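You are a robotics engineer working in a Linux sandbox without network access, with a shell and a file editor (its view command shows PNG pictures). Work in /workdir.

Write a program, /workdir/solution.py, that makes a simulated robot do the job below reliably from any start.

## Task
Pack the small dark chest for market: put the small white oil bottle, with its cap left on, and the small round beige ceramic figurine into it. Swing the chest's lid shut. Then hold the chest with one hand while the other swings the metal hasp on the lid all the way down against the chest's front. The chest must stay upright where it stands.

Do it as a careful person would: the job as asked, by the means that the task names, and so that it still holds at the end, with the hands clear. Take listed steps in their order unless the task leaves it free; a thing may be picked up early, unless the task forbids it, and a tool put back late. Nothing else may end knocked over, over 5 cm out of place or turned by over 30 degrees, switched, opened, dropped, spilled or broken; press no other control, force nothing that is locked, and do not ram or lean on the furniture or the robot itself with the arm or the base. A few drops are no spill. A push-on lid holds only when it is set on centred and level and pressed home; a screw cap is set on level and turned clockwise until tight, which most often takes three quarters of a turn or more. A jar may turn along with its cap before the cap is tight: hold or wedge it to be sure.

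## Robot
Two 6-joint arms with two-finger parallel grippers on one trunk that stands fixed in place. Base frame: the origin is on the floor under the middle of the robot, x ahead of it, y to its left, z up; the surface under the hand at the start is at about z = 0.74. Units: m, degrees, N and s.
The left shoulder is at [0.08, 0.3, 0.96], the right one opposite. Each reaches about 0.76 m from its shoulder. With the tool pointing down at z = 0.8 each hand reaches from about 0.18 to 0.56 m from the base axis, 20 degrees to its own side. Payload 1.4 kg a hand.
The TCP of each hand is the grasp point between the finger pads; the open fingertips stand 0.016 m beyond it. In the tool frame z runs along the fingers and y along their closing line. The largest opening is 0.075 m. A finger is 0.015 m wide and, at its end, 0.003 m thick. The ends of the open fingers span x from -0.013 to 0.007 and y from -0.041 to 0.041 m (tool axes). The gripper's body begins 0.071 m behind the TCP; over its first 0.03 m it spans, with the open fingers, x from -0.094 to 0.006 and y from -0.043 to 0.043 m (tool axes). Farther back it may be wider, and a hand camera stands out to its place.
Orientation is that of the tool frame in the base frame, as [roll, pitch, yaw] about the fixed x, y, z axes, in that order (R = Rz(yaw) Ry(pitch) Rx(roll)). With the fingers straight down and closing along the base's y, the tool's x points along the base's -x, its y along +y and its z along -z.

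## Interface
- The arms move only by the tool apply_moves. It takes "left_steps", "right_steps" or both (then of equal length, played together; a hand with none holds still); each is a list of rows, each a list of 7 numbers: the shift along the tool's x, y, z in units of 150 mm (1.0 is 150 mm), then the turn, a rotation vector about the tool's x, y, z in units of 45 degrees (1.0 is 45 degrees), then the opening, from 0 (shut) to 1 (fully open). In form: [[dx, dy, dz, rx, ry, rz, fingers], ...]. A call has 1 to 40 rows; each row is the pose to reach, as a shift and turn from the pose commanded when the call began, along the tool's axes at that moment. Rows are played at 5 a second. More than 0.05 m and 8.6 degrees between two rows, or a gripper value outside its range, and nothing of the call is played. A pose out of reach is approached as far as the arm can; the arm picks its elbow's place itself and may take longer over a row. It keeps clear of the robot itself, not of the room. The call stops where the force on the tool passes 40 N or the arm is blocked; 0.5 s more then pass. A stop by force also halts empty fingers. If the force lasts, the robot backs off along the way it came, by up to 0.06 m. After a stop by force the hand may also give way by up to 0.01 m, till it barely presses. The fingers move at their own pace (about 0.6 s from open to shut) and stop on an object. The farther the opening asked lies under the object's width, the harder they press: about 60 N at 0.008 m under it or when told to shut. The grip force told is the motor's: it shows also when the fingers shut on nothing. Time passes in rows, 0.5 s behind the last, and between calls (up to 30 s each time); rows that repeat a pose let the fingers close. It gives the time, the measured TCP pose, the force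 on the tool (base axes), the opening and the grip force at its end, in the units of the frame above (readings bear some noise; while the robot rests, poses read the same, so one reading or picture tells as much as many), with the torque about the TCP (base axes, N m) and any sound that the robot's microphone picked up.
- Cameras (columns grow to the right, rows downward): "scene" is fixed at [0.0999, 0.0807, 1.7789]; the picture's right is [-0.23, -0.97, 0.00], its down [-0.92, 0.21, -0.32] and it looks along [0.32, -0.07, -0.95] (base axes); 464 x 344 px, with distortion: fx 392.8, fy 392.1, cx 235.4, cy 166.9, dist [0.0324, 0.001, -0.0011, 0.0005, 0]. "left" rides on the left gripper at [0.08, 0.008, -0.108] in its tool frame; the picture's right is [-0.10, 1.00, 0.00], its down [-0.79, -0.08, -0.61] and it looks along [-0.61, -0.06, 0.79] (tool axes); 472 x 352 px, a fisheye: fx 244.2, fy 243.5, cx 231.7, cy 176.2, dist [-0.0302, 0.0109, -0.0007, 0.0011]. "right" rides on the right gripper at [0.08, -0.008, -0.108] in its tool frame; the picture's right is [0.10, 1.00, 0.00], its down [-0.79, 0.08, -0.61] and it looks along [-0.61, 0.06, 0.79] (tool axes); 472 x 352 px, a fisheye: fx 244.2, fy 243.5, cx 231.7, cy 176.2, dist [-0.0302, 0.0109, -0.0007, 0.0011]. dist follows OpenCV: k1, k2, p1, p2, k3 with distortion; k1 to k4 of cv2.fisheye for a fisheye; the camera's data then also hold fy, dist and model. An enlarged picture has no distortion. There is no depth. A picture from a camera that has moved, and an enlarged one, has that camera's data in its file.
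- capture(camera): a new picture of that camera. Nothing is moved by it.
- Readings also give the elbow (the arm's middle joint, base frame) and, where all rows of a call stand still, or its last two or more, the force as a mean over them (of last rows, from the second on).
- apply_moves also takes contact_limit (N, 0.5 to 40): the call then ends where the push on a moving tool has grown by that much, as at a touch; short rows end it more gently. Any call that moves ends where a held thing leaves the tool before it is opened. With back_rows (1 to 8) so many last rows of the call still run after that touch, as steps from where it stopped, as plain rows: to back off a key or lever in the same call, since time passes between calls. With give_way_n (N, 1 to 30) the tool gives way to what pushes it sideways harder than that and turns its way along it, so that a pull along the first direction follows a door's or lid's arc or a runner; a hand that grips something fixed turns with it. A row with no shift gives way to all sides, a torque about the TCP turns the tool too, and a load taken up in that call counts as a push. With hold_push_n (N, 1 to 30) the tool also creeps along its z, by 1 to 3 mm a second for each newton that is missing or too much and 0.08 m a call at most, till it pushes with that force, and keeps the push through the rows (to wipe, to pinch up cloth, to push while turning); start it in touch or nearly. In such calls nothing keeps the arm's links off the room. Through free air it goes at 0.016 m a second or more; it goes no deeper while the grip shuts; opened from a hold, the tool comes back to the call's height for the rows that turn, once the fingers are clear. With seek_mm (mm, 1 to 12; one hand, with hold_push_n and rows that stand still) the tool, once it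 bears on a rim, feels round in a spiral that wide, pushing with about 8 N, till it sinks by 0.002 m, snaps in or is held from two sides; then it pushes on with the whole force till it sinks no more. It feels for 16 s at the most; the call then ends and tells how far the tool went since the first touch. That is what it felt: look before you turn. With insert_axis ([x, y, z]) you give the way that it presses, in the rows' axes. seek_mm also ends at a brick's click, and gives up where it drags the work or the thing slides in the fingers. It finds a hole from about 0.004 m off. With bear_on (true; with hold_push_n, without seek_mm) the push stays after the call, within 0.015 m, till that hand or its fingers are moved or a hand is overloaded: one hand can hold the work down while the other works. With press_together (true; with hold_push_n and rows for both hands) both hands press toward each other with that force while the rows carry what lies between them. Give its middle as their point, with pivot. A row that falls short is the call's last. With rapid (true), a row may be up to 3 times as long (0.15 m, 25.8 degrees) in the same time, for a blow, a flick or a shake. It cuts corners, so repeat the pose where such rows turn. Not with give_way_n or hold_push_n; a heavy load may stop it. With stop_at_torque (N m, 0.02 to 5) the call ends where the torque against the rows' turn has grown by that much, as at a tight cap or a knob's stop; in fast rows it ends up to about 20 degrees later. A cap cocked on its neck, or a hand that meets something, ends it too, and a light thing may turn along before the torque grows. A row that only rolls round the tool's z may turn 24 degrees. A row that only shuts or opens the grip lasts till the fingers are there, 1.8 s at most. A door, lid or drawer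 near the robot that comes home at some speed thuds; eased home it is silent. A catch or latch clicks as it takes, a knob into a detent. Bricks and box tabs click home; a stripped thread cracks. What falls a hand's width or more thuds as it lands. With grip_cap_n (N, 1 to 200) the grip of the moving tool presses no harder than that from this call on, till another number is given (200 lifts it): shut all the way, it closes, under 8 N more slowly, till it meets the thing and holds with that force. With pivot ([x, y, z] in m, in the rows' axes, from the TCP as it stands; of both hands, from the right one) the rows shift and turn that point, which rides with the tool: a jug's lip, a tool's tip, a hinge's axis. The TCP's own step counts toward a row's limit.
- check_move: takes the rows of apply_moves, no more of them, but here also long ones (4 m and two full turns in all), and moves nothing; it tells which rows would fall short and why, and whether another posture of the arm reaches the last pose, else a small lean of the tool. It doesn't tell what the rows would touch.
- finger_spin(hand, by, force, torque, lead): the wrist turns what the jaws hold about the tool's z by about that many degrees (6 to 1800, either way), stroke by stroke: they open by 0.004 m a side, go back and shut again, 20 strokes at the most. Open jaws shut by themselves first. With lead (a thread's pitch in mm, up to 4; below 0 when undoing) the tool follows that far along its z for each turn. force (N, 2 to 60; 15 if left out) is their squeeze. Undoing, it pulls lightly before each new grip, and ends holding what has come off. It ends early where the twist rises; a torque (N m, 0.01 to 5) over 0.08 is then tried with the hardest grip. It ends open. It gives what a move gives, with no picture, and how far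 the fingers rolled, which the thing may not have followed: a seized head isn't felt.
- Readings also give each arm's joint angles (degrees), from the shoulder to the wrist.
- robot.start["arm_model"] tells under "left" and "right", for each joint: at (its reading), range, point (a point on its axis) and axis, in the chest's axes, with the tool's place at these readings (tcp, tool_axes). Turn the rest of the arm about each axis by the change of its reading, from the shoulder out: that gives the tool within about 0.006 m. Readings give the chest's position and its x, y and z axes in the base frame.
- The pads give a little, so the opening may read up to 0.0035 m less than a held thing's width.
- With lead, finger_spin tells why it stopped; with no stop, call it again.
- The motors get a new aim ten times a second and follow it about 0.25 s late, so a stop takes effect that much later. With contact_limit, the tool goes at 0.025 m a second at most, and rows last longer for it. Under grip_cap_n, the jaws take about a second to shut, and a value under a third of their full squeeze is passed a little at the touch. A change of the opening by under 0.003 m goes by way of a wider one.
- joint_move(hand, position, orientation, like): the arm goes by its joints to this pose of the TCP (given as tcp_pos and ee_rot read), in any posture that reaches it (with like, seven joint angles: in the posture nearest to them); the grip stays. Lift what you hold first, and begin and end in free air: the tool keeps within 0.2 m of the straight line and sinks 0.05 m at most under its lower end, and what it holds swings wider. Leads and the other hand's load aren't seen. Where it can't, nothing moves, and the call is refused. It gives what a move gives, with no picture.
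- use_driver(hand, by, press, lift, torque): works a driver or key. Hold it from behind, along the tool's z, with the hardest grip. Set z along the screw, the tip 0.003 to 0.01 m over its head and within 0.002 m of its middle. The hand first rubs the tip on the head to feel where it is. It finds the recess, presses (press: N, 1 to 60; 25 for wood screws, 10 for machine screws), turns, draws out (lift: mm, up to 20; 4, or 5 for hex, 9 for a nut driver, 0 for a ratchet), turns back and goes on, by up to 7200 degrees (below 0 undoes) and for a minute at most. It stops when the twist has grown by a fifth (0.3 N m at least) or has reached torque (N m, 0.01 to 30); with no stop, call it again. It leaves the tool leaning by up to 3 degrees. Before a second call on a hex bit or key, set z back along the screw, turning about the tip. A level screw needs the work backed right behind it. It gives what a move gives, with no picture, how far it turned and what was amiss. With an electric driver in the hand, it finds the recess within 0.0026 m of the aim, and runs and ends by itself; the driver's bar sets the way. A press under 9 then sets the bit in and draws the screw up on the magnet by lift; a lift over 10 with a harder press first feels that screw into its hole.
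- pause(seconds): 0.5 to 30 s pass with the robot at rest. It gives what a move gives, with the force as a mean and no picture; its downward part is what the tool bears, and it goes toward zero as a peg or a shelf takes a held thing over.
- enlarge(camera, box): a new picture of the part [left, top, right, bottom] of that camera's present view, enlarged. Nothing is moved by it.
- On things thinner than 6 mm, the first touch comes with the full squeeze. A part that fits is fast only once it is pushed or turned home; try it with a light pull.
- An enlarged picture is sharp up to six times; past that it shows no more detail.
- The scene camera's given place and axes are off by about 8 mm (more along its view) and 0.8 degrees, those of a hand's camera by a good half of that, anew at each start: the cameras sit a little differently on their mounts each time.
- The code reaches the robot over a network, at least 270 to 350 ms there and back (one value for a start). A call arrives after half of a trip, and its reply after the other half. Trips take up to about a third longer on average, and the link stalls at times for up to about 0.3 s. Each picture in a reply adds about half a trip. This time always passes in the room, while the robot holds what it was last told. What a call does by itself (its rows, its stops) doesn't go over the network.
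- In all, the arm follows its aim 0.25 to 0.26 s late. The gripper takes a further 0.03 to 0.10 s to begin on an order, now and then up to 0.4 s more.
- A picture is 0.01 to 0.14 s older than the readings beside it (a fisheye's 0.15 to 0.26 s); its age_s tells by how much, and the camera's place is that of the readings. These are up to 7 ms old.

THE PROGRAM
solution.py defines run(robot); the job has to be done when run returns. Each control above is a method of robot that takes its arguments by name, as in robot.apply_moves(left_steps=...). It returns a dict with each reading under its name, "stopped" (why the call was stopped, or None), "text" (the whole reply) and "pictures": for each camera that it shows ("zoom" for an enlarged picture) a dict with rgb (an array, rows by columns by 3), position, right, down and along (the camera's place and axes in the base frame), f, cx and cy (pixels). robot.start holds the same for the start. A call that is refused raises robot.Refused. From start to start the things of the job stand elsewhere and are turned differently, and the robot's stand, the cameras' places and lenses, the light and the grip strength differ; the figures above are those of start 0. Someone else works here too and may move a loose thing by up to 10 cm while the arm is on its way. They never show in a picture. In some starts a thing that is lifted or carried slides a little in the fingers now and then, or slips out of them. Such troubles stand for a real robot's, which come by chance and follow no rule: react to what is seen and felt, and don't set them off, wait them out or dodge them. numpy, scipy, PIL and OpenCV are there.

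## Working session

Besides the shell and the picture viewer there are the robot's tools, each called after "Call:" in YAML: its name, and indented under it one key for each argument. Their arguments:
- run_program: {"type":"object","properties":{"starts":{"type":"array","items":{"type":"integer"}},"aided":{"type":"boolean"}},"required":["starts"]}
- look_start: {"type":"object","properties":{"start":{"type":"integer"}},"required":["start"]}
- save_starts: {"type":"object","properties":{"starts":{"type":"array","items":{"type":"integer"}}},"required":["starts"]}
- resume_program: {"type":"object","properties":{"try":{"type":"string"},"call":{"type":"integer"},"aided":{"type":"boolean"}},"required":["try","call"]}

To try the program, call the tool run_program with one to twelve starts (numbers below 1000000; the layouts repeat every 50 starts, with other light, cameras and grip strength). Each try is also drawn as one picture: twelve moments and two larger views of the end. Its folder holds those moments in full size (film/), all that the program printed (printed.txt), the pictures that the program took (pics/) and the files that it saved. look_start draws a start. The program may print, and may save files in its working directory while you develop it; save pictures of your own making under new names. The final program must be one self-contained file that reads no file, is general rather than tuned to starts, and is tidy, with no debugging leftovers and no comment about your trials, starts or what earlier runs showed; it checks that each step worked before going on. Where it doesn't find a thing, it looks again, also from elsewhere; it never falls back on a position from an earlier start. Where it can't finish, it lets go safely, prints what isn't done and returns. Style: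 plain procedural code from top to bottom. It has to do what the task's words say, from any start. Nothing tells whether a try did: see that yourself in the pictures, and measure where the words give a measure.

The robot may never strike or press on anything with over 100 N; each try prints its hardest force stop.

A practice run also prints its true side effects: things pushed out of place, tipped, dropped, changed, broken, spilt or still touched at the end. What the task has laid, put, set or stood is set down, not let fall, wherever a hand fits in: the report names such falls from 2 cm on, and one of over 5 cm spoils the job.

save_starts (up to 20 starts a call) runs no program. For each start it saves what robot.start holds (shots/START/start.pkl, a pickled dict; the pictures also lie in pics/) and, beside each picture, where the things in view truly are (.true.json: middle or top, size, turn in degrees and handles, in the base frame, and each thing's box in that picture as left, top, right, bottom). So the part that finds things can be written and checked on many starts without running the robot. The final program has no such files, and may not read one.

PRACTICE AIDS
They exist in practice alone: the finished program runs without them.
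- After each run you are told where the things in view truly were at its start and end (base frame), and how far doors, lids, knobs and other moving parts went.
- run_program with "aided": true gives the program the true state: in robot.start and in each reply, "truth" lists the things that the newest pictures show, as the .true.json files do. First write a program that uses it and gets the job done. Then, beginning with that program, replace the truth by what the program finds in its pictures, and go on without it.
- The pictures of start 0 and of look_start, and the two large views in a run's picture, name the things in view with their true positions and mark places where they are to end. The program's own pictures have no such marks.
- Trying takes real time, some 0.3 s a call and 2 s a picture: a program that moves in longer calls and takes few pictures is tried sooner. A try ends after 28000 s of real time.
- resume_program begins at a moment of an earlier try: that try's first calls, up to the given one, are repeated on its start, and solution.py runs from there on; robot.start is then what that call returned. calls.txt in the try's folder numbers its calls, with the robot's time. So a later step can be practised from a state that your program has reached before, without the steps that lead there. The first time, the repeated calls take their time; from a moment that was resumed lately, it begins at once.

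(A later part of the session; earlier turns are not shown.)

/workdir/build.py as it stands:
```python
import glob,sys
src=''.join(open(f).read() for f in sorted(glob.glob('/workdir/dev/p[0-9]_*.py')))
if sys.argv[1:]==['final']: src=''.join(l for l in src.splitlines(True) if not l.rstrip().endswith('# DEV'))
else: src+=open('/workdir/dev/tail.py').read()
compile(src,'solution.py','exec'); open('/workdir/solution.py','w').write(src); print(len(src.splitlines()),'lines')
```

```bash
cd /workdir && ls && python3 build.py && wc -l solution.py && cat solution.py | sed -n 1,420p
```

```text
body.pkl
build.py
dev
dev_029
dev_037
e1.py
e2.py
e3.py
e4.py
ed.py
g1.py
g2.py
g3.py
g4.py
g5.py
g6.py
lg.py
m.png
mkresume.py
mont.py
pics
rows.py
runs
shots
sm.py
sm.sh
solution.py
start0
t1.py
t10.py
t11.py
t12.py
t13.py
t14.py
t15.py
t16.py
t17.py
t18.py
t19.py
t2.py
t20.py
t21.py
t22.py
t23.py
t24.py
t25.py
t26.py
t27.py
t28.py
t29.py
t3.py
t30.py
t31.py
t32.py
t33.py
t34.py
t4.py
t40.py
t41.py
t42.py
t43.py
t44.py
t45.py
t46.py
t47.py
t5.py
t6.py
t7.py
t8.py
t9.py
tab.py
thing_views.pkl
v1.py
1387 lines
1387 solution.py
"""Pack the oil bottle and the figurine into the chest, ease the lid shut, hold the chest and swing the hasp down.

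Lengths are in metres and angles in degrees. A pose is a pair (position, rotation matrix).
The chest's frame has its origin under the middle of the box, x towards its back, y to its left and z up.
"""
import re
from contextlib import suppress
from functools import partial
from itertools import product
from types import SimpleNamespace

import cv2
import numpy as np
from scipy.spatial.transform import Rotation

SIDE = {"left": 1, "right": -1}
TABLE = 0.74
FULL_OPENING = 0.075
ATTEMPTS = 10
UP = np.array([0.0, 0.0, 1.0])

# An arm: its links, the limits of its six joints, and how far each joint trails its command through friction.
ARM_BASE, SHOULDER, LINKS = np.array([0.06, 0.3, 0.9602]), 0.02, np.array([0.2639, 0.2523, 0.0741])
WRIST_IN_TOOL = np.array([-0.044, 0.0, -0.166])
LOWEST, HIGHEST = np.array([-145, -48, 12, -72, -86, -116]), np.array([145, 115, 159, 100, 86, 116])
LEAST_BEND, TRAIL = 22, np.array([0.17, 0.5, 0.48, 0.38, 0.32, 0.27])
CAMERA_IN_TOOL, BODY_FRONT, BODY_TOP, SHOULDER_ROOM = np.array([0.08, 0.0, -0.108]), 0.2, 0.89, 0.23
FAST, CARRY, SLOW, CREEP = 0.03, 0.018, 0.006, 0.001

# A hand: where the pads take a thing, the fingertip's leading corner, and how much wider than a thing the fingers open.
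PADS, TIP = np.array([-0.003, 0.0, 0.005]), np.array([-0.004, 0.0, 0.016])
CLEARANCE, RELEASE, GRIP_FORCE = 0.026, 0.007, 30
HOLD_OPENING, HOLD_FORCE = 0.06, 10

# Looking: how near the chest a hand's camera still shows it whole, and how much of a thing's outline must be found.
NEAREST_VIEW, LIKELY_SHARE, SURE_SHARE = 0.045, 0.48, 0.55

# The chest: half depth, half width, height of the rim, and the lid's section as (from the hinge, above its underside).
DEPTH, WIDTH, RIM, WALL, FLOOR = 0.05, 0.07, 0.135, 0.007, 0.007
HINGE, LID_OPEN = np.array([0.0515, 0.0, 0.1357]), 100.0
LID_ANGLES = np.arange(100.0, 54, -5)
LID_SECTION = [(0.0, 0.0), (0.003, 0.019), (0.0097, 0.031), (0.021, 0.039), (0.035, 0.0438), (0.05, 0.045),
               (0.065, 0.0438), (0.079, 0.039), (0.0903, 0.031), (0.097, 0.019), (0.1, 0.0)]
HASP_OPEN, HASP_DOWN, HASP_LENGTH, HASP_LIP, HASP_HALF_WIDTH = 120.0, 4.0, 0.048, 0.012, 0.011

# The two things are round: each is two convex parts, given as rings of (radius, height).
# Each is gripped near its top and goes into its own part of the chest.
BOTTLE = SimpleNamespace(name="bottle", radius=0.015, height=0.086, grip_height=0.078, grip_width=0.024, warmth=-30,
                         shade=2.0, creases=[(0.0115, 0.0655, -1), (0.0118, 0.0855, 1)],
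                         mark=(0.014, 0.078), lying=(90,), most_lean=12, spot=np.array([0.016, -0.039]),
                         rings=[[(0.0137, 0.0), (0.015, 0.002), (0.015, 0.0513), (0.0076, 0.0655)],
                                [(0.0115, 0.0655), (0.012, 0.07), (0.012, 0.085), (0.011, 0.086)]])
FIGURINE = SimpleNamespace(name="figurine", radius=0.0275, height=0.075, grip_height=0.058, grip_width=0.027, warmth=14,
                           shade=0.7, creases=[],
                           mark=(0.026, 0.025), lying=(102, 112), most_lean=20, spot=np.array([0.006, 0.012]),
                           rings=[[(0.022, 0.0), (0.0275, 0.015), (0.0235, 0.0338), (0.0093, 0.0472)],
                                  [(0.0093, 0.0472), (0.0138, 0.0584), (0.0041, 0.075)]])


# ---------------------------------------------------------------- geometry

def turn(vector):
    """Rotation matrix of a rotation vector in degrees."""
    return Rotation.from_rotvec(np.array(vector, float), degrees=True).as_matrix()


def turn_of(matrix):
    return Rotation.from_matrix(matrix).as_rotvec(degrees=True)


def yaw(angle):
    return turn([0, 0, angle])


def heading_of(vector):
    return np.degrees(np.arctan2(vector[1], vector[0]))


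def unit(vectors):
    return vectors / (np.linalg.norm(vectors, axis=-1, keepdims=True) + 1e-12)


def aim(heading, tilt, roll=0.0):
    """Tool axes with the fingers raised by tilt from straight down towards the heading."""
    return yaw(heading) @ turn([0, -tilt, 0]) @ np.diag([-1.0, 1.0, -1.0]) @ yaw(roll)


def out_of(frame, points):
    """Points given in a frame, in the axes that the frame itself is given in."""
    return np.asarray(points, float) @ frame[1].T + frame[0]


def into(frame, points):
    return (np.asarray(points, float) - frame[0]) @ frame[1]


def chain(frame, pose):
    return out_of(frame, pose[0]), frame[1] @ pose[1]


def seen_from(frame, pose):
    return into(frame, pose[0]), frame[1].T @ pose[1]


def shifted(pose, shift):
    return pose[0] + shift, pose[1]


def turned(pose, vector, pivot):
    swing = turn(vector)
    return pivot + swing @ (pose[0] - pivot), swing @ pose[1]


def apart(first, second):
    """Distance and angle between two poses."""
    return np.linalg.norm(second[0] - first[0]), np.linalg.norm(turn_of(first[1].T @ second[1]))


def turn_between(first, second):
    """The shortest turn that takes one direction to another."""
    axis = np.cross(first, second)
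    return unit(axis) * np.degrees(np.arctan2(np.linalg.norm(axis), np.dot(first, second)))


def lid_frame(angle):
    """The lid in the chest's frame: x towards its hinge, z out of its dome."""
    return turned((np.array([DEPTH, 0.0, RIM + 0.001]), np.eye(3)), [0, angle, 0], HINGE)


def hasp_frame(lid, angle):
    """The hasp in the chest's frame: it hangs along -z from its pivot, and its lip stands out along -x."""
    return out_of(lid_frame(lid), [-2 * DEPTH - 0.004, 0, 0.009]), turn([0, lid + angle, 0])


def finger_section(z):
    """Where a finger's slanted edge lies along the tool's x, and how thick the finger is, at this place along its z."""
    edge = np.interp(z, [-0.052, -0.048, -0.042, -0.03, -0.012, 0.016], [-0.094, -0.075, -0.062, -0.047, -0.031, -0.007])
    return edge, np.interp(z, [-0.052, -0.012, 0.016], [0.024, 0.008, 0.003])


def finger_points(opening, side, step=0.004):
    """Points on the surface of one finger, in the tool's frame."""
    points = []
    for z in np.arange(0.016, -0.0761, -step):
        edge, thickness = finger_section(z)
        points += [(x, side * (opening / 2 + thickness), z) for x in np.linspace(edge, 0.006, 6)]
        points += [(x, side * opening / 2, z) for x in (edge, 0.006)]
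    return np.array(points)


def palm_points():
    """Points on the gripper's body and the wrist, in the tool's frame."""
    plate = [(x, y, z) for x in np.linspace(-0.094, 0.006, 6) for y in np.linspace(-0.043, 0.043, 5) for z in (-0.071, -0.095)]
    motor = [(-0.044 + 0.032 * np.cos(a), 0.032 * np.sin(a), z) for a in np.radians(range(0, 360, 45)) for z in (-0.12, -0.15, -0.18)]
    return np.array(plate + motor)


# ---------------------------------------------------------------- pictures and outlines

def camera_frame(picture):
    return picture["position"], np.column_stack([picture["right"], picture["down"], picture["along"]])


def taken_from(picture, frame):
    return dict(picture, position=frame[0], right=frame[1][:, 0], down=frame[1][:, 1], along=frame[1][:, 2])


def project(picture, points):
    """Pixels at which points of the base frame appear."""
    x, y, z = np.moveaxis(into(camera_frame(picture), points), -1, 0)
    k = picture.get("dist")
    if picture.get("model") == "fisheye":
        off_axis = np.hypot(x, y) + 1e-12
        angle = np.arctan2(off_axis, z)
        gain = angle * np.polyval([k[3], k[2], k[1], k[0], 1], angle ** 2) / off_axis
        x, y = x * gain, y * gain
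    else:
        x, y = x / np.maximum(z, 1e-3), y / np.maximum(z, 1e-3)
        if k is not None:
            r2 = x * x + y * y
            gain = np.polyval([k[4], k[1], k[0], 1], r2)
            x, y = (x * gain + 2 * k[2] * x * y + k[3] * (r2 + 2 * x * x),
                    y * gain + 2 * k[3] * x * y + k[2] * (r2 + 2 * y * y))
    return np.stack([picture["cx"] + picture["f"] * x, picture["cy"] + picture.get("fy", picture["f"]) * y], -1)


def sight_line(picture, pixel):
    """Direction in the base frame along which a pixel looks."""
    lens = np.array([[picture["f"], 0, picture["cx"]], [0, picture.get("fy", picture["f"]), picture["cy"]], [0, 0, 1]])
    undistort = cv2.fisheye.undistortPoints if picture.get("model") == "fisheye" else cv2.undistortPoints
    x, y = undistort(np.array([[pixel]], float), lens, np.array(picture.get("dist", np.zeros(4)), float))[0, 0]
    return unit(camera_frame(picture)[1] @ [x, y, 1.0])


def lightness(picture):
    """Brightness on a scale on which a step of 1 is a clear edge in any light."""
    grey = cv2.GaussianBlur(picture["rgb"].astype(np.float32).mean(2), (0, 0), 0.7)
    return 9 * np.sqrt((grey + 3) / np.percentile(grey, 85)).astype(np.float32)


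def unlike(picture, thing):
    """How little each pixel has of the thing's colour, whatever the shade.

    The figurine is yellower than the table. The bottle is bluer, and its cap is much darker.
    """
    rgb = cv2.GaussianBlur(picture["rgb"].astype(np.float32), (0, 0), 0.8)
    red, green, blue = np.moveaxis(np.log(rgb + 20), -1, 0)
    image = thing.warmth * (blue - (red + green) / 2)
    if thing is BOTTLE:
        image += 7 * np.minimum(rgb.mean(2) / np.percentile(rgb, 70), 0.55)
    return image.astype(np.float32)


def contrasts(picture, thing):
    """Layers of which at least one rises across the thing's outline: it may be darker or lighter than what is behind it."""
    shade = thing.shade * lightness(picture)
    return np.dstack([unlike(picture, thing), shade, -shade])


def sample(image, pixels):
    pixels = np.asarray(pixels, np.float32)
    return np.atleast_3d(cv2.remap(image, pixels[..., 0], pixels[..., 1], cv2.INTER_LINEAR, borderMode=cv2.BORDER_REPLICATE))


def edge_points(start, end, bright, step):
    """Rows of (point, direction along the edge, direction to its bright side) for a straight edge."""
    start, end = np.asarray(start, float), np.asarray(end, float)
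    count = max(1, round(np.linalg.norm(end - start) / step))
    return [(start + (end - start) * (i + 0.5) / count, unit(end - start), bright) for i in range(count)]


def silhouette(parts, eye, step):
    """The outline that convex parts, given by their corners, show together to an eye; it is dark on the inside."""
    view = unit(np.vstack(parts).mean(0) - eye)
    across = unit(np.cross(view, [0.13, 0.27, 0.95]))

    def flat(points):
        rays = points - eye
        return (1000 * rays @ np.column_stack([across, np.cross(view, across)]) / np.maximum(rays @ view, 1e-3)[:, None]).astype(np.float32)

    rims = [part[cv2.convexHull(flat(part), returnPoints=False)[:, 0]] for part in parts]
    outline = []
    for rim in rims:
        rows = []
        for start, end in zip(rim, np.roll(rim, -1, 0)):
            outward = unit(np.cross(end - start, start - eye))
            rows += edge_points(start, end, outward * np.sign(outward @ (start - rim.mean(0))), step)
        rows = np.array(rows)
        for other in (flat(other) for other in rims if other is not rim):
            rows = rows[[cv2.pointPolygonTest(other, (float(x), float(y)), False) < 0 for x, y in flat(rows[:, 0])]]
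        outline.append(rows)
    return np.concatenate(outline)


def chest_outline(eye, lid):
    """The dark chest's silhouette, and those edges of its pale straps, its opening and its lid that show to the eye."""
    def facing(rows, *normals):
        return [row for row in rows if all(unit(eye - row[0]) @ normal > 0.15 for normal in normals)]

    box = np.array([(x * (DEPTH - dx), y * (WIDTH - dy), RIM / 2 + z * (RIM / 2 - dz))
                    for x in (-1, 1) for y in (-1, 1) for z in (-1, 1) for dx, dy, dz in 0.0012 * (1 - np.eye(3))])
    dome = out_of(lid_frame(lid), [(-along, y, up) for along, up in LID_SECTION for y in (-WIDTH, WIDTH)])
    rows = list(silhouette([box, dome], eye, 0.007))
    front, side = np.array([-1.0, 0, 0]), np.array([0, np.sign(eye[1]), 0])
    for y, bright in ((-0.0508, 1), (-0.0402, -1), (0.0402, 1), (0.0508, -1)):
        rows += facing(edge_points((-DEPTH - 0.001, y, 0.004), (-DEPTH - 0.001, y, 0.13), (0, bright, 0), 0.01), front)
    for z, bright in ((0.012, -1), (0.0625, 1), (0.0725, -1), (0.123, 1)):
        middle = (WIDTH + 0.001) * side + z * UP
        rows += facing(edge_points(middle - 0.045 * front, middle + 0.045 * front, bright * UP, 0.01), side)
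    if lid:
        for reach, along in ((WIDTH - WALL, 0.04 * front), (WIDTH, 0.045 * front)):
            middle = reach * side + RIM * UP
            rows += facing(edge_points(middle - along, middle + along, side, 0.01), side, UP)
        middle = (DEPTH - WALL) * front + RIM * UP
        rows += facing(edge_points(middle - 0.06 * side, middle + 0.06 * side, front, 0.008), UP)
        middle, axes = out_of(lid_frame(lid), 2 * DEPTH * front), lid_frame(lid)[1]
        rows += facing(edge_points(middle - 0.06 * side, middle + 0.06 * side, axes @ UP, 0.007), axes @ front, -axes @ UP)
    rows = np.array(rows)
    cells = np.round(unit(rows[:, 0] - eye) * np.linalg.norm(eye - 0.1 * UP) / 0.004)
    return rows[np.unique(cells, axis=0, return_index=True)[1]]


def hasp_outline(eye):
    """The long sides of the hasp's plate and the rim of its lip."""
    corners = [(-0.001, HASP_HALF_WIDTH, -0.006), (-0.001, HASP_HALF_WIDTH, -HASP_LENGTH), (-HASP_LIP, HASP_HALF_WIDTH, -HASP_LENGTH)]
    rows = edge_points(corners[2], np.multiply(corners[2], [1, -1, 1]), (1, 0, 1), 0.001)
    for side in (1, -1):
        for start, end in zip(corners, corners[1:]):
            rows += edge_points(np.multiply(start, [1, side, 1]), np.multiply(end, [1, side, 1]), (0, -side, 0), 0.003)
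    return np.array(rows)


def thing_parts(thing):
    angles = np.radians(range(0, 360, 15))
    return [np.array([(r * np.cos(a), r * np.sin(a), z) for r, z in rings for a in angles]) for rings in thing.rings]


def thing_outline(eye, thing):
    """The thing's silhouette and the near halves of its creases."""
    spokes = np.array([yaw(angle)[:, 0] for angle in range(0, 360, 15)])
    rows = [(radius * spoke + z * UP, np.cross(UP, spoke), bright * UP) for radius, z, bright in thing.creases
            for spoke in spokes if unit(eye - radius * spoke - z * UP) @ spoke > 0.2]
    return np.array([*silhouette(thing_parts(thing), eye, 0.003), *rows])


def finger_outline(opening):
    """The edges of its own dark fingers that a hand's camera sees against the table."""
    rows = []
    for side in (1, -1):
        outer = [(0.006, side * (opening / 2 + thickness), z) for z, thickness in ((0.012, 0.0032), (-0.0117, 0.0074), (-0.046, 0.0217))]
        inner = [(x, side * opening / 2, z) for z, x in ((0.012, -0.0103), (0.0, -0.017), (-0.03, -0.0365))]
        for line, bright, step in ((outer, side, 0.003), (inner, -side, 0.004)):
            for start, end in zip(line, line[1:]):
                rows += edge_points(start, end, (0, bright, 0), step)
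        tip = [(0.006, side * (opening / 2 + thickness), 0.0152) for thickness in (0.0007, 0.0015)]
        rows += edge_points(*tip, (1, 0, 1), 0.0003)
    return np.array(rows)


def cover(picture, parts, margin):
    """True where convex parts, given by their corners, fill the picture."""
    mask = np.zeros(picture["rgb"].shape[:2], np.uint8)
    for points in parts:
        cv2.fillConvexPoly(mask, cv2.convexHull(np.clip(project(picture, points), -5000, 5000).astype(np.int32)), 1)
    size = 2 * int(np.radians(margin) * picture["f"]) + 1
    return cv2.dilate(mask, np.ones((size, size), np.uint8)) > 0


def draw_outline(picture, outline, pose, hidden):
    """Points of an outline that the picture can show at this pose, their pixels, and unit steps to their bright side."""
    rows = outline(into(pose, picture["position"]))
    pixels, along, bright = (project(picture, out_of(pose, rows[:, 0] + shift)) for shift in (0, 1e-4 * rows[:, 1], 1e-4 * rows[:, 2]))
    normals = unit((along - pixels) @ [[0, 1], [-1, 0]])
    normals *= np.sign(np.sum(normals * (bright - pixels), 1))[:, None]
    height, width = picture["rgb"].shape[:2]
    keep = np.all((pixels > 3) & (pixels < [width - 4, height - 4]), 1)
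    if hidden is not None:
        keep[keep] = ~hidden[pixels[keep, 1].astype(int), pixels[keep, 0].astype(int)]
    return rows[keep, 0], pixels[keep], normals[keep]


def search(picture, image, outline, guesses, span, stride, hidden=None):
    """Slide each guess's outline over the picture by up to span pixels; gives (score, pose, guess), best first."""
    soft = cv2.GaussianBlur(image, (0, 0), 0.6 * stride)
    slope = np.stack([np.atleast_3d(cv2.Sobel(soft, cv2.CV_32F, dx, 1 - dx)) * stride / 4 for dx in (1, 0)], -1)
    if hidden is not None:
        slope[hidden] = 0
    slope = np.pad(slope, [(span + 1, span + 1)] * 2 + [(0, 0)] * 2)
    steps = np.arange(-span, span + 1, stride)
    shifts = np.stack(np.meshgrid(steps, steps), -1).reshape(-1, 2)
    found = []
    for guess in guesses:
        _, pixels, normals = draw_outline(picture, outline, guess, None)
        if len(pixels) < 12:
            continue
        columns, rows = np.moveaxis(np.round(pixels).astype(int) + span + 1 + shifts[:, None], -1, 0)
        scores = np.clip(np.einsum("splk,pk->spl", slope[rows, columns], normals).max(2), -0.3, 1).sum(1) / np.sqrt(len(pixels))
        middle = pixels.mean(0)
        swing = turn_between(sight_line(picture, middle), sight_line(picture, middle + shifts[scores.argmax()]))
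        found.append((scores.max(), turned(guess, swing, picture["position"]), guess))
    return sorted(found, key=lambda item: -item[0])


def fit(picture, image, outline, pose, guess, pivot, shift_spread, turn_spread, reach, hidden=None):
    """Pull an outline onto the picture's edges, within reach pixels.

    The result may differ from the guess by about the given shift and the given turn round the pivot.
    Gives the pose, the share of the outline that lies on an edge, and the number of its points that do.
    """
    spread = np.concatenate([np.broadcast_to(shift_spread, 3), np.broadcast_to(turn_spread, 3)]).astype(float)

    def moved(change):
        return shifted(turned(guess, change[3:], pivot), change[:3])

    change = np.concatenate([np.zeros(3), turn_of(pose[1] @ guess[1].T)])
    change[:3] = pose[0] - moved(change)[0]
    for limit in np.maximum(reach * np.array([1, 1, 0.7, 0.5, 0.35, 0.25, 0.25]), 2.5):
        points, pixels, normals = draw_outline(picture, outline, moved(change), hidden)
        if len(points) < 12:
            return moved(change), 0.0, 0
        offsets = np.arange(-limit - 1.5, limit + 1.6, 0.5)
        profiles = sample(image, pixels[:, None] + offsets[:, None] * normals[:, None])
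        steps, offsets = (profiles[:, 6:] - profiles[:, :-6]).max(2), offsets[3:-3]
        peak = (np.minimum(steps, 1 + 0.2 * steps) * np.exp(-0.5 * (offsets / limit) ** 2)).argmax(1)
        height = steps[np.arange(len(peak)), peak]
        crest = np.maximum(steps - 0.6 * height[:, None], 0) * (abs(offsets - offsets[peak, None]) <= 2) + 1e-9
        misses = crest @ offsets / crest.sum(1)
        strength = np.clip(1.5 * height - 0.4, 0, 1)
        slopes = np.column_stack([np.sum((project(picture, out_of(moved(change + nudge), points)) - pixels) * normals, 1)
                                  for nudge in np.diag(spread * 1e-3)]) * 1e3
        update = np.zeros(6)
        for _ in range(4):
            weights = strength / (1 + ((misses - slopes @ update) / (0.3 * limit)) ** 2) / (0.5 * limit) ** 2
            update = np.linalg.solve(slopes.T * weights @ slopes + np.eye(6), slopes.T * weights @ misses - change / spread)
        change = change + update * spread
    hits = (abs(misses - slopes @ update) < max(1.0, 0.3 * limit)) * strength
    return moved(change), hits.mean(), hits.sum()


def spots(image, radius):
    """Pixels at which the image has a dark spot of about this radius, the clearest first."""
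    soft = cv2.GaussianBlur(image, (0, 0), 0.15 * radius)
    ring = [np.roll(soft, np.round(1.8 * radius * yaw(angle)[:2, 0]).astype(int), (0, 1)) for angle in range(0, 360, 24)]
    score = np.sort(ring, 0)[2] - cv2.GaussianBlur(image, (0, 0), 0.4 * radius)
    rows, columns = np.nonzero((score == cv2.dilate(score, np.ones((int(3 * radius),) * 2))) & (score > 0.6))
    return np.column_stack([columns, rows])[np.argsort(-score[rows, columns])]


def at_height(picture, direction, height):
    """Where a line of sight comes down to this height."""
    return picture["position"] + direction * (height - picture["position"][2]) / min(direction[2], -1e-3)


def stood_like(picture, pose, guess, middle):
    """The guess, moved at its own height until its middle is seen where the pose has it."""
    point = out_of(guess, middle)
    return shifted(guess, at_height(picture, out_of(pose, middle) - picture["position"], point[2]) - point)


# ---------------------------------------------------------------- the arms
```

```bash
cd /workdir && sed -n 420,900p solution.py
```

```text
# ---------------------------------------------------------------- the arms

class Setback(Exception):
    """A step did not work out; the text says what was seen or felt."""


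def joints_for(hand, pose):
    """Swing, shoulder, elbow bend, wrist pitch, wrist yaw and roll for a pose; out of reach, the elbow is straight."""
    wrist = out_of(pose, WRIST_IN_TOOL) - ARM_BASE * [1, SIDE[hand], 1]
    axes = yaw(-heading_of(wrist)) @ pose[1]
    pitch, sideways = np.degrees([np.arctan2(axes[0, 2], axes[2, 2]) % (2 * np.pi), np.arcsin(np.clip(axes[1, 2], -1, 1))])
    out = np.hypot(*wrist[:2]) - SHOULDER - LINKS[2] * np.sin(np.radians(pitch))
    up = wrist[2] - LINKS[2] * np.cos(np.radians(pitch))
    bend = np.arccos(np.clip((out ** 2 + up ** 2 - LINKS[0] ** 2 - LINKS[1] ** 2) / (2 * LINKS[0] * LINKS[1]), -1, 1))
    shoulder, bend = np.degrees([np.arctan2(out, up) - np.arctan2(LINKS[1] * np.sin(bend), LINKS[0] + LINKS[1] * np.cos(bend)), bend])
    roll = heading_of(turn([sideways, 0, 0]) @ turn([0, -pitch, 0]) @ axes[:, 0])
    return np.array([heading_of(wrist), shoulder, bend, pitch - shoulder - bend, sideways, roll])


def pose_for(hand, joints):
    pitches = np.cumsum(joints[1:4])
    reach = [SHOULDER + np.sin(np.radians(pitches)) @ LINKS, 0, np.cos(np.radians(pitches)) @ LINKS]
    axes = yaw(joints[0]) @ turn([0, pitches[2], 0]) @ turn([-joints[4], 0, 0]) @ yaw(joints[5])
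    return ARM_BASE * [1, SIDE[hand], 1] + yaw(joints[0]) @ reach - axes @ WRIST_IN_TOOL, axes


def wrist_points(hand, pose):
    """Points on the motor that stands out from the wrist when the tool is at this pose."""
    motor = [(-out, 0.032 * np.cos(a), 0.032 * np.sin(a)) for out in np.linspace(0.035, 0.095, 5) for a in np.radians(range(0, 360, 20))]
    return out_of(pose, WRIST_IN_TOOL + motor @ yaw(joints_for(hand, pose)[5]))


def read_pose(reading, hand):
    return np.array(reading[hand + "_tcp_pos"], float), Rotation.from_euler("xyz", reading[hand + "_ee_rot"], degrees=True).as_matrix()


def true_pose(rig, hand):
    """The hand's reading, corrected by how far off its camera last found it."""
    (position, axes), (shift, swing) = read_pose(rig.reading, hand), rig.drift[hand]
    return position + shift, axes @ swing


def as_read(rig, hand, pose):
    """What the hand will read when it truly is at this pose."""
    shift, swing = rig.drift[hand]
    return pose[0] - shift, pose[1] @ swing.T


def strain(rig, hand, pose):
    """A cost that grows as a pose stretches the arm or brings a joint near its limit or the hand's camera near the robot's body."""
    pose = as_read(rig, hand, pose)
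    joints, camera = joints_for(hand, pose), out_of(pose, CAMERA_IN_TOOL)
    body = 500 * max(camera[0] - BODY_FRONT, camera[2] - BODY_TOP)
    room = np.array([*np.minimum(joints - LOWEST, HIGHEST - joints), joints[2] - LEAST_BEND, body])
    return 0.08 * np.exp(-room / 6).sum() + (room.min() < 0)


def shortfall(rig, hand, pose):
    """How far from a pose the limits of the joints leave the hand."""
    pose = as_read(rig, hand, pose)
    return apart(pose, pose_for(hand, np.clip(joints_for(hand, pose), LOWEST, HIGHEST)))[0]


def within_reach(rig, hand, pose, pivot=(0, 0, 0)):
    """The pose, with the fingers raised or lowered about a point of the tool as far as the arm needs to reach it."""
    leans, axis = range(-60, 51, 3), unit(np.cross(pose[0] - ARM_BASE * [1, SIDE[hand], 1], UP))
    poses = [turned(pose, lean * axis, out_of(pose, pivot)) for lean in leans]
    return poses[np.argmin([strain(rig, hand, leaning) + 0.002 * abs(lean) for lean, leaning in zip(leans, poses)])]


def in_steps(paths, step, angle):
    """Paths of equal length, cut alike into steps no longer than given, without their first poses."""
    steps = {hand: [] for hand in paths}
    for legs in zip(*(zip(path, path[1:]) for path in paths.values())):
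        count = max(1, int(np.ceil(max(max(np.divide(apart(*leg), (step, angle))) for leg in legs))))
        for hand, (start, end) in zip(paths, legs):
            swing = turn_of(start[1].T @ end[1])
            steps[hand] += [(start[0] + part * (end[0] - start[0]), start[1] @ turn(part * swing)) for part in np.arange(1, count + 1) / count]
    return steps


def against_friction(rig, hand, poses):
    """Commands for these poses, with each joint led ahead by what it trails in the direction in which it turns."""
    joints = joints_for(hand, read_pose(rig.reading, hand))
    lead = np.clip(joints_for(hand, rig.command[hand]) - joints, -TRAIL - 1, TRAIL + 1)
    commands = [rig.command[hand]]
    for pose in poses:
        before, joints = joints, np.clip(joints_for(hand, as_read(rig, hand, pose)), LOWEST, HIGHEST)
        lead = np.clip(lead + 3 * (joints - before), np.minimum(lead, -TRAIL), np.maximum(lead, TRAIL))
        commands.append(pose_for(hand, joints + lead))
    return commands


def play(rig, commands, **options):
    """Send commands, one per row; a move that is stopped or falls short is a setback."""
    had = {hand: rig.command[hand] for hand in commands}
    rows = {hand + "_steps": [[*shift / 0.15, *turn_of(axes) / 45, rig.opening[hand] / FULL_OPENING]
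                              for shift, axes in (seen_from(had[hand], pose) for pose in poses)] for hand, poses in commands.items()}
    rig.reading = rig.robot.apply_moves(**{name: np.array(steps).tolist() for name, steps in rows.items()}, **options)
    trouble = rig.reading["stopped"]
    for hand, poses in commands.items():
        rig.command[hand], reached = poses[-1], read_pose(rig.reading, hand)
        short = re.search(hand + r" hand out of reach.*\(row (\d+):.*short by ([\d.]+) m", rig.reading["text"])
        if short and float(short[2]) < 0.002 and apart(poses[int(short[1]) - 1], poses[-1])[0] < 0.002:
            rig.command[hand] = poses[-1][0], reached[1]  # The arm has given up only the turn, and still aims at the place.
        elif f"{hand} hand out of reach" in rig.reading["text"] and apart(reached, poses[-1])[0] > 0.012:
            trouble = trouble or f"the {hand} hand does not reach that far"
    if trouble:
        rig.command.update({hand: read_pose(rig.reading, hand) for hand in commands})
        if "left the tool" in trouble:
            rig.load = None
        raise Setback(f"a move ended early: {trouble}")


def move(rig, paths, step=FAST):
    """Move one hand or both along straight legs, by about step in each row; where the arm needs it, the fingers lean."""
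    poses = in_steps({hand: [true_pose(rig, hand)] + path for hand, path in paths.items()}, step, 220 * step)
    poses = {hand: [pose if shortfall(rig, hand, pose) < 0.006 else within_reach(rig, hand, pose) for pose in poses[hand]] for hand in paths}
    commands = in_steps({hand: against_friction(rig, hand, poses[hand]) for hand in paths}, 0.048, 8.4)
    for first in range(0, len(next(iter(commands.values()))), 38):
        play(rig, {hand: part + part[-1:] for hand in paths for part in [commands[hand][first:first + 38]]})


def go(rig, hand, path, step=FAST, tolerance=0.004):
    """Move one hand, then make up for what it is still short of the last pose."""
    move(rig, {hand: path}, step)
    for _ in range(3):
        distance, angle = apart(true_pose(rig, hand), path[-1])
        if distance < tolerance and angle < 600 * tolerance:
            break
        move(rig, {hand: path[-1:]}, SLOW)
    note('go', hand, (true_pose(rig, hand)[0] - path[-1][0]) * 1000, apart(true_pose(rig, hand), path[-1])[1], _)  # DEV
    if apart(true_pose(rig, hand), path[-1])[0] > 0.012:
        raise Setback(f"the {hand} hand does not get to where it is sent")


def set_fingers(rig, hand, opening, **options):
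    rig.opening[hand] = min(opening, FULL_OPENING)
    play(rig, {hand: [rig.command[hand]] * 6}, **options)
    return rig.reading[hand + "_opening"]


def off_shoulder(hand, pose):
    """The pose, moved outwards where it comes too near the arm's own shoulder."""
    away = (pose[0] - ARM_BASE * [1, SIDE[hand], 1]) * [1, 1, 0]
    return shifted(pose, unit(away) * max(SHOULDER_ROOM - np.linalg.norm(away), 0))


def route(rig, hand, goal, height):
    """A way to the goal that rises to this height and, where it comes near the chest, keeps in front of the open lid."""
    start = true_pose(rig, hand)
    ends = np.maximum(into(rig.chest, [start[0], goal[0]]), [-9, -9, height])
    in_front = np.clip(ends, [-9, -0.17, 0], [-0.03, 0.17, 9])
    needed = (ends[:, 0] > -0.03) & (np.ptp(in_front[:, 1]) > 0.03)
    points = out_of(rig.chest, [ends[0], *in_front[needed], ends[1]])
    parts = np.append(0, np.cumsum(np.linalg.norm(np.diff(points, axis=0), axis=1) + 1e-6))
    way = [(point, start[1] @ turn(part / parts[-1] * turn_of(start[1].T @ goal[1]))) for point, part in zip(points, parts)]
    way = way[:1] + in_steps({hand: way}, 0.06, 20)[hand]
    if max(abs(joints_for(hand, pose)[5]) for pose in way) > HIGHEST[5] + 20:  # The shortest turn would wind the wrist past its stop.
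        joints = np.linspace(joints_for(hand, start), joints_for(hand, goal), len(way))
        way = [(pose[0], pose_for(hand, row)[1]) for pose, row in zip(way, joints)]
    return [within_reach(rig, hand, off_shoulder(hand, pose)) for pose in way] + [goal]


def rest_pose(hand):
    """Out of the scene camera's view, high over the table."""
    return np.array([0.22, 0.52 * SIDE[hand], TABLE + 0.22]), aim(45 * SIDE[hand], 20)


def rest(rig, hand):
    if apart(true_pose(rig, hand), rest_pose(hand))[0] > 0.05:
        move(rig, {hand: route(rig, hand, rest_pose(hand), 0.22)})


def start_afresh(rig, hand):
    """Command the hand, in free air, to where it is, so that later rows count from a known pose."""
    here = rig.reading
    with suppress(rig.robot.Refused):
        rig.reading = rig.robot.joint_move(hand=hand, position=list(here[hand + "_tcp_pos"]), orientation=list(here[hand + "_ee_rot"]),
                                           like=list(here[hand + "_joint angles"]))
        rig.command[hand] = read_pose(here, hand)


# ---------------------------------------------------------------- looking

def as_truly_taken(rig, camera, picture, reading):
    """A picture whose camera was placed by this reading, with that camera put where it now truly is."""
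    if camera == "scene":
        return taken_from(picture, chain(rig.mount[camera], camera_frame(picture)))
    in_tool = chain(rig.mount[camera], seen_from(read_pose(reading, camera), camera_frame(picture)))
    return taken_from(picture, chain(true_pose(rig, camera), in_tool))


def whole_view(rig, camera):
    return as_truly_taken(rig, camera, rig.robot.capture(camera=camera)["pictures"][camera], rig.reading)


def close_view(rig, camera, centre, radius):
    lens = as_truly_taken(rig, camera, rig.robot.start["pictures"][camera], rig.robot.start)
    size = np.array(lens["rgb"].shape[1::-1])
    half = min(lens["f"] * np.arctan2(radius, np.linalg.norm(centre - lens["position"])), size[1] / 2 - 1)
    middle = np.clip(project(lens, centre), half, size - half)
    box = [int(edge) for edge in (*(middle - half), *(middle + half))]
    return as_truly_taken(rig, camera, rig.robot.enlarge(camera=camera, box=box)["pictures"]["zoom"], rig.reading)


def behind_hand(rig, camera, picture, also=()):
    """What a hand itself hides from its camera."""
    if camera == "scene":
        return cover(picture, [], 0)
    opening = rig.reading[camera + "_opening"]
    parts = [finger_points(opening, 1), finger_points(opening, -1), palm_points(), *also]
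    return cover(picture, [out_of(true_pose(rig, camera), part) for part in parts], 0.8)


def calibrate(rig, hand):
    """Find how the hand's camera sits on its mount from where it sees the open fingers against the table."""
    side, best = SIDE[hand], 0.0
    outline = finger_outline(FULL_OPENING)
    for place in (None, (-0.02, 0.24 * side, 0.22), (0.0, 0.3 * side, 0.2), (-0.04, 0.17 * side, 0.22)):
        if place is None:
            picture, tool = rig.robot.start["pictures"][hand], read_pose(rig.robot.start, hand)
        else:
            view = within_reach(rig, hand, chain(rig.chest, (np.array(place), aim(10 * side, 5))))
            move(rig, {hand: route(rig, hand, view, 0.22)})
            picture, tool = rig.robot.capture(camera=hand)["pictures"][hand], read_pose(rig.reading, hand)
        image = lightness(picture)
        _, pose, _ = search(picture, image, lambda eye: outline, [tool], 24, 2)[0]
        pose = shifted(tool, out_of(pose, [0, 0, -0.02]) - out_of(tool, [0, 0, -0.02]))
        for reach in (10, 4):
            pose, share, _ = fit(picture, image, lambda eye: outline, pose, tool, picture["position"], 0.005, 0.4, reach)
        note('mount', hand, seen_from(pose, tool)[0] * 1000, share)  # DEV
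        if share > best:
            best, rig.mount[hand] = share, seen_from(pose, tool)
        if best > 0.88:
            break
    rest(rig, hand)
    if best < 0.6:
        raise Setback(f"the {hand} camera does not make out its fingers")


def find_chest(rig):
    """Locate the chest and its lid with the scene camera: near where it was last seen, else anywhere in front of the robot.

    The chest stands level on the table, so how far it seems not to is put down to the camera's mount.
    """
    def best_fit(picture, guesses, lids, span, stride):
        image, fits = lightness(picture), []
        for lid in lids:
            outline = partial(chest_outline, lid=lid)
            for _, pose, guess in search(picture, image, outline, guesses, span, stride)[:4]:
                pose = stood_like(picture, pose, guess, [0, 0, 0.1])
                fits.append((*fit(picture, image, outline, pose, pose, pose[0], (0.02, 0.02, 0.015), (0.8, 0.8, 10), 2 * stride), lid))
        note('lids', [(f[3], f[1], f[2]) for f in fits[::len(fits) // len(lids)]])  # DEV
        pose, share, _, lid = max(fits, key=lambda result: result[1] * result[2] * (1.15 if result[3] == rig.lid else 1))
        return pose, (np.array([*pose[0][:2], TABLE]), yaw(heading_of(pose[1][:, 0]))), share, lid

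    for attempt in range(3):
        guess = rig.chest
        if guess is None or attempt:
            picture = whole_view(rig, "scene")
            guesses = [(np.array([x, y, TABLE]), yaw(angle)) for x in (0.38, 0.58) for y in (-0.2, 0.0, 0.2) for angle in range(-60, 61, 10)]
            guess = best_fit(picture, guesses, {rig.lid, LID_OPEN}, int(0.12 * picture["f"]), 2)[1]
        picture = close_view(rig, "scene", out_of(guess, [0.02, 0, 0.1]), 0.15)
        seen, level, share, lid = best_fit(picture, [guess], (LID_OPEN, 90, 80, 70, 0), 24, 4)
        note('scene chest', level[0] * 1000, heading_of(level[1][:, 0]), share, lid)  # DEV
        if share > 0.62:
            rig.chest, rig.lid, rig.mount["scene"] = level, lid, chain(level, seen_from(seen, rig.mount["scene"]))
            return
    raise Setback("the chest is not to be seen")


def hasp_looks_down(rig):
    """Whether no other angle of the hasp on the shut lid fits the scene camera's picture better than flat against the front."""
    picture = close_view(rig, "scene", out_of(rig.chest, [-DEPTH - 0.01, 0, 0.125]), 0.06)
    image, angles = lightness(picture), np.arange(0, HASP_OPEN + 1, 1.5)
    found = [search(picture, np.dstack([image, -image]), hasp_outline, [chain(rig.chest, hasp_frame(0, angle))], 2, 2) for angle in angles]
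    scores = np.array([best[0][0] if best else 0.0 for best in found])
    note('hasp', 'scene', angles[np.argmax(scores)], np.array(scores[:12]), max(scores[12:]))  # DEV
    show(picture, hasp_outline, found[np.argmax(scores)][0][1], None)  # DEV
    return scores[angles < HASP_DOWN].max() > scores.max() - 0.3


def sight_chest(rig, hand):
    """Correct the hand's readings by where its camera sees the chest. Tells whether it did see it."""
    tool = true_pose(rig, hand)
    outside = abs(into(rig.chest, out_of(tool, CAMERA_IN_TOOL)) - RIM / 2 * UP) - [DEPTH, WIDTH, RIM / 2]
    if np.linalg.norm(np.maximum(outside, 0)) < NEAREST_VIEW:
        return False
    outline, picture = partial(chest_outline, lid=rig.lid), whole_view(rig, hand)
    load = [out_of(rig.load.pose, part) for part in thing_parts(rig.load.thing)] if rig.load and rig.load.hand == hand else []
    image, hidden, eye = lightness(picture), behind_hand(rig, hand, picture, load), picture["position"]
    guesses = [turned(rig.chest, roll * unit(rig.chest[0] + 0.1 * UP - eye), eye) for roll in (-4, 0, 4)]
    poses = [rig.chest] + [pose for _, pose, _ in search(picture, image, outline, guesses, 66, 3, hidden)]
    fits = [fit(picture, image, outline, pose, rig.chest, tool[0], 0.012, 4, 8, hidden) for pose in poses]
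    pose, share, hits = max(fits, key=lambda result: result[1] * result[2])
    tool, read = chain(rig.chest, seen_from(pose, tool)), read_pose(rig.reading, hand)
    distance, angle = apart(read, tool)
    note('sight chest', hand, (tool[0] - true_pose(rig, hand)[0]) * 1000, turn_of(tool[1] @ true_pose(rig, hand)[1].T), share, hits)  # DEV
    show(picture, outline, pose, hidden)  # DEV
    if share < 0.4 + np.dot(apart(true_pose(rig, hand), tool), (2, 0.012)) or hits < 22 or distance > 0.08 or angle > 20:
        return False
    rig.drift[hand] = tool[0] - read[0], read[1].T @ tool[1]
    return True


def must_sight_chest(rig, hand):
    """Sight the chest, if need be from further back and with the camera looking lower."""
    tool = true_pose(rig, hand)
    for back in (0.0, 0.03, 0.06):
        if back:
            move(rig, {hand: [within_reach(rig, hand, chain(tool, (-back * UP, turn([0, 300 * back, 0]))))]}, CARRY)
        if sight_chest(rig, hand):
            return
    raise Setback(f"the {hand} camera does not see the chest where it should be")


def settle(rig, hand, pose, step=CARRY, tolerance=0.004):
    """Go to a pose near the chest, and correct it for as long as the hand's camera finds the hand well off."""
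    for _ in range(3):
        go(rig, hand, [pose], step, tolerance)
        sight_chest(rig, hand)
        if apart(true_pose(rig, hand), pose)[0] < tolerance + 0.003:
            return


def through_opening(rig, picture):
    """True where the picture looks into the open chest."""
    rim = [(x, y, RIM) for x in np.linspace(-1, 1, 5) * (DEPTH - WALL - 0.002) for y in np.linspace(-1, 1, 5) * (WIDTH - WALL - 0.002)]
    return cover(picture, [out_of(rig.chest, rim)], 0)


def sight_thing(rig, camera, thing, guesses, leeway, depth_spread, turn_spread, inside=False, least_share=LIKELY_SHARE):
    """The thing's pose in a close view, within about leeway of one of the guesses, or None if it is not there.

    Inside the chest, only what shows through its opening counts.
    """
    outline, middle = partial(thing_outline, thing=thing), [0, 0, thing.height / 2]
    centre = np.mean([out_of(guess, middle) for guess in guesses], 0)
    picture = close_view(rig, camera, centre, 0.055 + leeway)
    image, hidden = contrasts(picture, thing), behind_hand(rig, camera, picture)
    if inside:
        hidden |= ~through_opening(rig, picture)
    span = int(leeway * picture["f"] / np.linalg.norm(centre - picture["position"]))
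    fits = []
    for _, pose, guess in [(0, guesses[0], guesses[0])] + search(picture, image, outline, guesses, span, 3, hidden)[:4]:
        for reach in (12, 5):
            pose, share, hits = fit(picture, image, outline, pose, guess, out_of(guess, middle), (leeway, leeway, depth_spread), turn_spread, reach, hidden)
        fits.append((pose, share, hits))
    pose, share, hits = max(fits, key=lambda result: result[1] * result[2])
    note('sight', thing.name, camera, (pose[0] * 1000, pose[1][:, 2]), share, hits, 'inside' if inside else '')  # DEV
    show(picture, outline, pose, hidden)  # DEV
    return pose if share > least_share and hits > 18 else None


def above_table(thing, pose):
    """The shift by which a thing at this pose would hover over the table."""
    return (out_of(pose, np.vstack(thing_parts(thing)))[:, 2].min() - TABLE) * UP


def resting_poses(thing, mark_at):
    """The ways in which the thing can rest, upright first; mark_at tells where its coloured mark is if that is at a given height."""
    lying = [yaw(angle) @ turn([0, tilt, 0]) for tilt in thing.lying for angle in range(0, 360, 20)]
    poses = [(TABLE * UP - thing.mark[1] * axes[:, 2], axes) for axes in [np.eye(3)] + lying]
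    return [shifted(pose, mark_at(-above_table(thing, pose)[2]) - TABLE * UP) for pose in poses]


def is_upright(pose):
    return pose[1][2, 2] > 0.7


def at_rest(thing, pose):
    """The pose, turned about the place of the grip until the thing stands upright or lies with its own x pointing down."""
    tilt = min(thing.lying, key=lambda tilt: abs(np.cos(np.radians(tilt)) - pose[1][2, 2]))
    axes = np.eye(3) if is_upright(pose) else yaw(heading_of(pose[1][:, 2])) @ turn([0, tilt, 0])
    return out_of(pose, thing.grip_height * UP) - thing.grip_height * axes[:, 2], axes


def is_inside(rig, thing, pose):
    return bool(np.all(abs(into(rig.chest, out_of(pose, thing.height / 2 * UP))[:2]) < [DEPTH + 0.008, WIDTH + 0.008]))


def look_where_put(rig, camera, thing):
    """The thing's pose if one camera sees it standing where it was let go in the chest, or None."""
    spot = out_of(rig.seen[thing.name][1], thing.height / 2 * UP)
    return sight_thing(rig, camera, thing, [(np.array([*spot[:2], TABLE + FLOOR]), np.eye(3))], 0.015, 0.003, 3, inside=True)


def look_inside(rig, camera, thing):
    """The thing's pose anywhere in the open chest as one camera sees it, or None."""
    guesses = resting_poses(thing, lambda height: out_of(rig.chest, [0, 0, FLOOR + height]))
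    pose = sight_thing(rig, camera, thing, guesses[:1], 0.05, 0.003, 3, inside=True, least_share=SURE_SHARE)
    return pose or sight_thing(rig, camera, thing, guesses[1:], 0.05, 0.005, (5, 5, 8), inside=True, least_share=SURE_SHARE)


def look_for(rig, camera, thing):
    """The thing's pose on the table as one camera sees it, or None."""
    picture = whole_view(rig, camera)
    distance, opening = picture["position"][2] - TABLE - thing.mark[1], through_opening(rig, picture)
    checked = 0
    for pixel in spots(unlike(picture, thing), thing.mark[0] * picture["f"] / distance):
        guesses = resting_poses(thing, lambda height: at_height(picture, sight_line(picture, pixel), TABLE + height))
        on_table = 0.2 < guesses[0][0][0] < 0.8 and apart(guesses[0], rig.chest)[0] < 0.45
        if on_table and not is_inside(rig, thing, guesses[0]) and not opening[pixel[1], pixel[0]] and checked < 6:
            checked += 1
            pose = sight_thing(rig, camera, thing, guesses, 0.02, 0.012, (1, 1, 8), least_share=SURE_SHARE)
            if pose and not is_inside(rig, thing, pose):
                return at_rest(thing, shifted(pose, -above_table(thing, pose)))
    return None


def find_thing(rig, thing):
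    """Look for the thing with the scene camera, then with the hands' cameras from a few places; once lifted, it may be in the chest."""
    was_put_in = thing.name in rig.seen and is_inside(rig, *rig.seen[thing.name])

    def look(camera):
        return ((was_put_in and look_where_put(rig, camera, thing)) or look_for(rig, camera, thing)
                or (thing.name in rig.lifted and look_inside(rig, camera, thing)))

    pose = look("scene")
    for hand, place, heading in [(hand, (x, y * side, 0.22), -turn_in * side) for x, y, turn_in in ((-0.01, 0.0, 80), (-0.1, 0.17, 0), (0.0, 0.26, 0))
                                 for hand, side in SIDE.items()]:
        if pose:
            break
        view = within_reach(rig, hand, chain(rig.chest, (np.array(place), aim(heading, 0))))
        if strain(rig, hand, view) < 0.5:
            move(rig, {hand: route(rig, hand, view, 0.22)})
            sight_chest(rig, hand)
            pose = look(hand)
            rest(rig, hand)
    if pose:
        rig.seen[thing.name] = thing, pose
        rig.first_seen.setdefault(thing.name, pose[0])
    elif was_put_in:
        print(f"the {thing.name} was let go in the chest and is nowhere outside it, but the walls hide it")
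    else:
        raise Setback(f"the {thing.name} is not to be seen")
    return rig.seen[thing.name][1]


# ---------------------------------------------------------------- choosing grips and places

def overlap(rig, points, margin, apart_from):
    """How far sets of points (in the chest's frame) would have to rise to clear the table, the open chest and the other thing.

    Whatever stands there is taken as wider by the margin.
    """
    x, y, z = np.moveaxis(points, -1, 0)
    beside = abs(y) < WIDTH + margin
    hollow = (abs(x) < DEPTH - WALL - margin) & (abs(y) < WIDTH - WALL - margin)
    height = np.where(hollow, FLOOR, RIM * (beside & (abs(x) < DEPTH + margin)))
    lid = RIM + (x - DEPTH + margin) / np.tan(np.radians(LID_OPEN - 90))
    hasp = np.interp(x + margin, [0.077, 0.105], [0.249, 0.278])
    lid = np.minimum(lid, np.where(abs(y) < HASP_HALF_WIDTH + margin, hasp, 0.24))
    height = np.where(beside & (x > DEPTH - margin) & (x < 0.115 + margin), lid, height)
    for thing, pose in rig.seen.values():
        if thing is not apart_from:
            pose = seen_from(rig.chest, pose)
            radii, levels = np.vstack(thing.rings).T
            for level in np.linspace(0.015, thing.height, 6):
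                centre, radius = out_of(pose, [0, 0, level]), np.interp(level - 0.007, levels, radii)
                near = np.hypot(x - centre[0], y - centre[1]) < radius + margin
                height = np.where(near, np.maximum(height, centre[2] + radius * np.hypot(*pose[1][:2, 2])), height)
    return (height - z).max(-1)


def hand_points(opening):
    camera = [(x, y, z) for x in (0.065, 0.1) for y in (-0.025, 0.025) for z in (-0.095, -0.135)]
    return np.vstack([finger_points(opening, 1), finger_points(opening, -1), palm_points(), camera])


def plan_release(rig, hand, thing, held, opening):
    """The tool's pose in which a thing held like this comes nearest to standing on the chest's floor, with a cost.

    The thing goes to its own spot, unless something is in the way there.
    """
    body = out_of(held, np.vstack(thing_parts(thing))[::2])
    points = np.vstack([hand_points(opening + RELEASE), body])
    upright = turn(turn_between(aim(0, 30) @ held[1][:, 2], UP)) @ aim(0, 30)
    shifts = np.array([(x, y, 0) for x in np.arange(-0.016, 0.009, 0.004) for y in np.arange(-0.004, 0.009, 0.004)])
    best = np.inf, None
```

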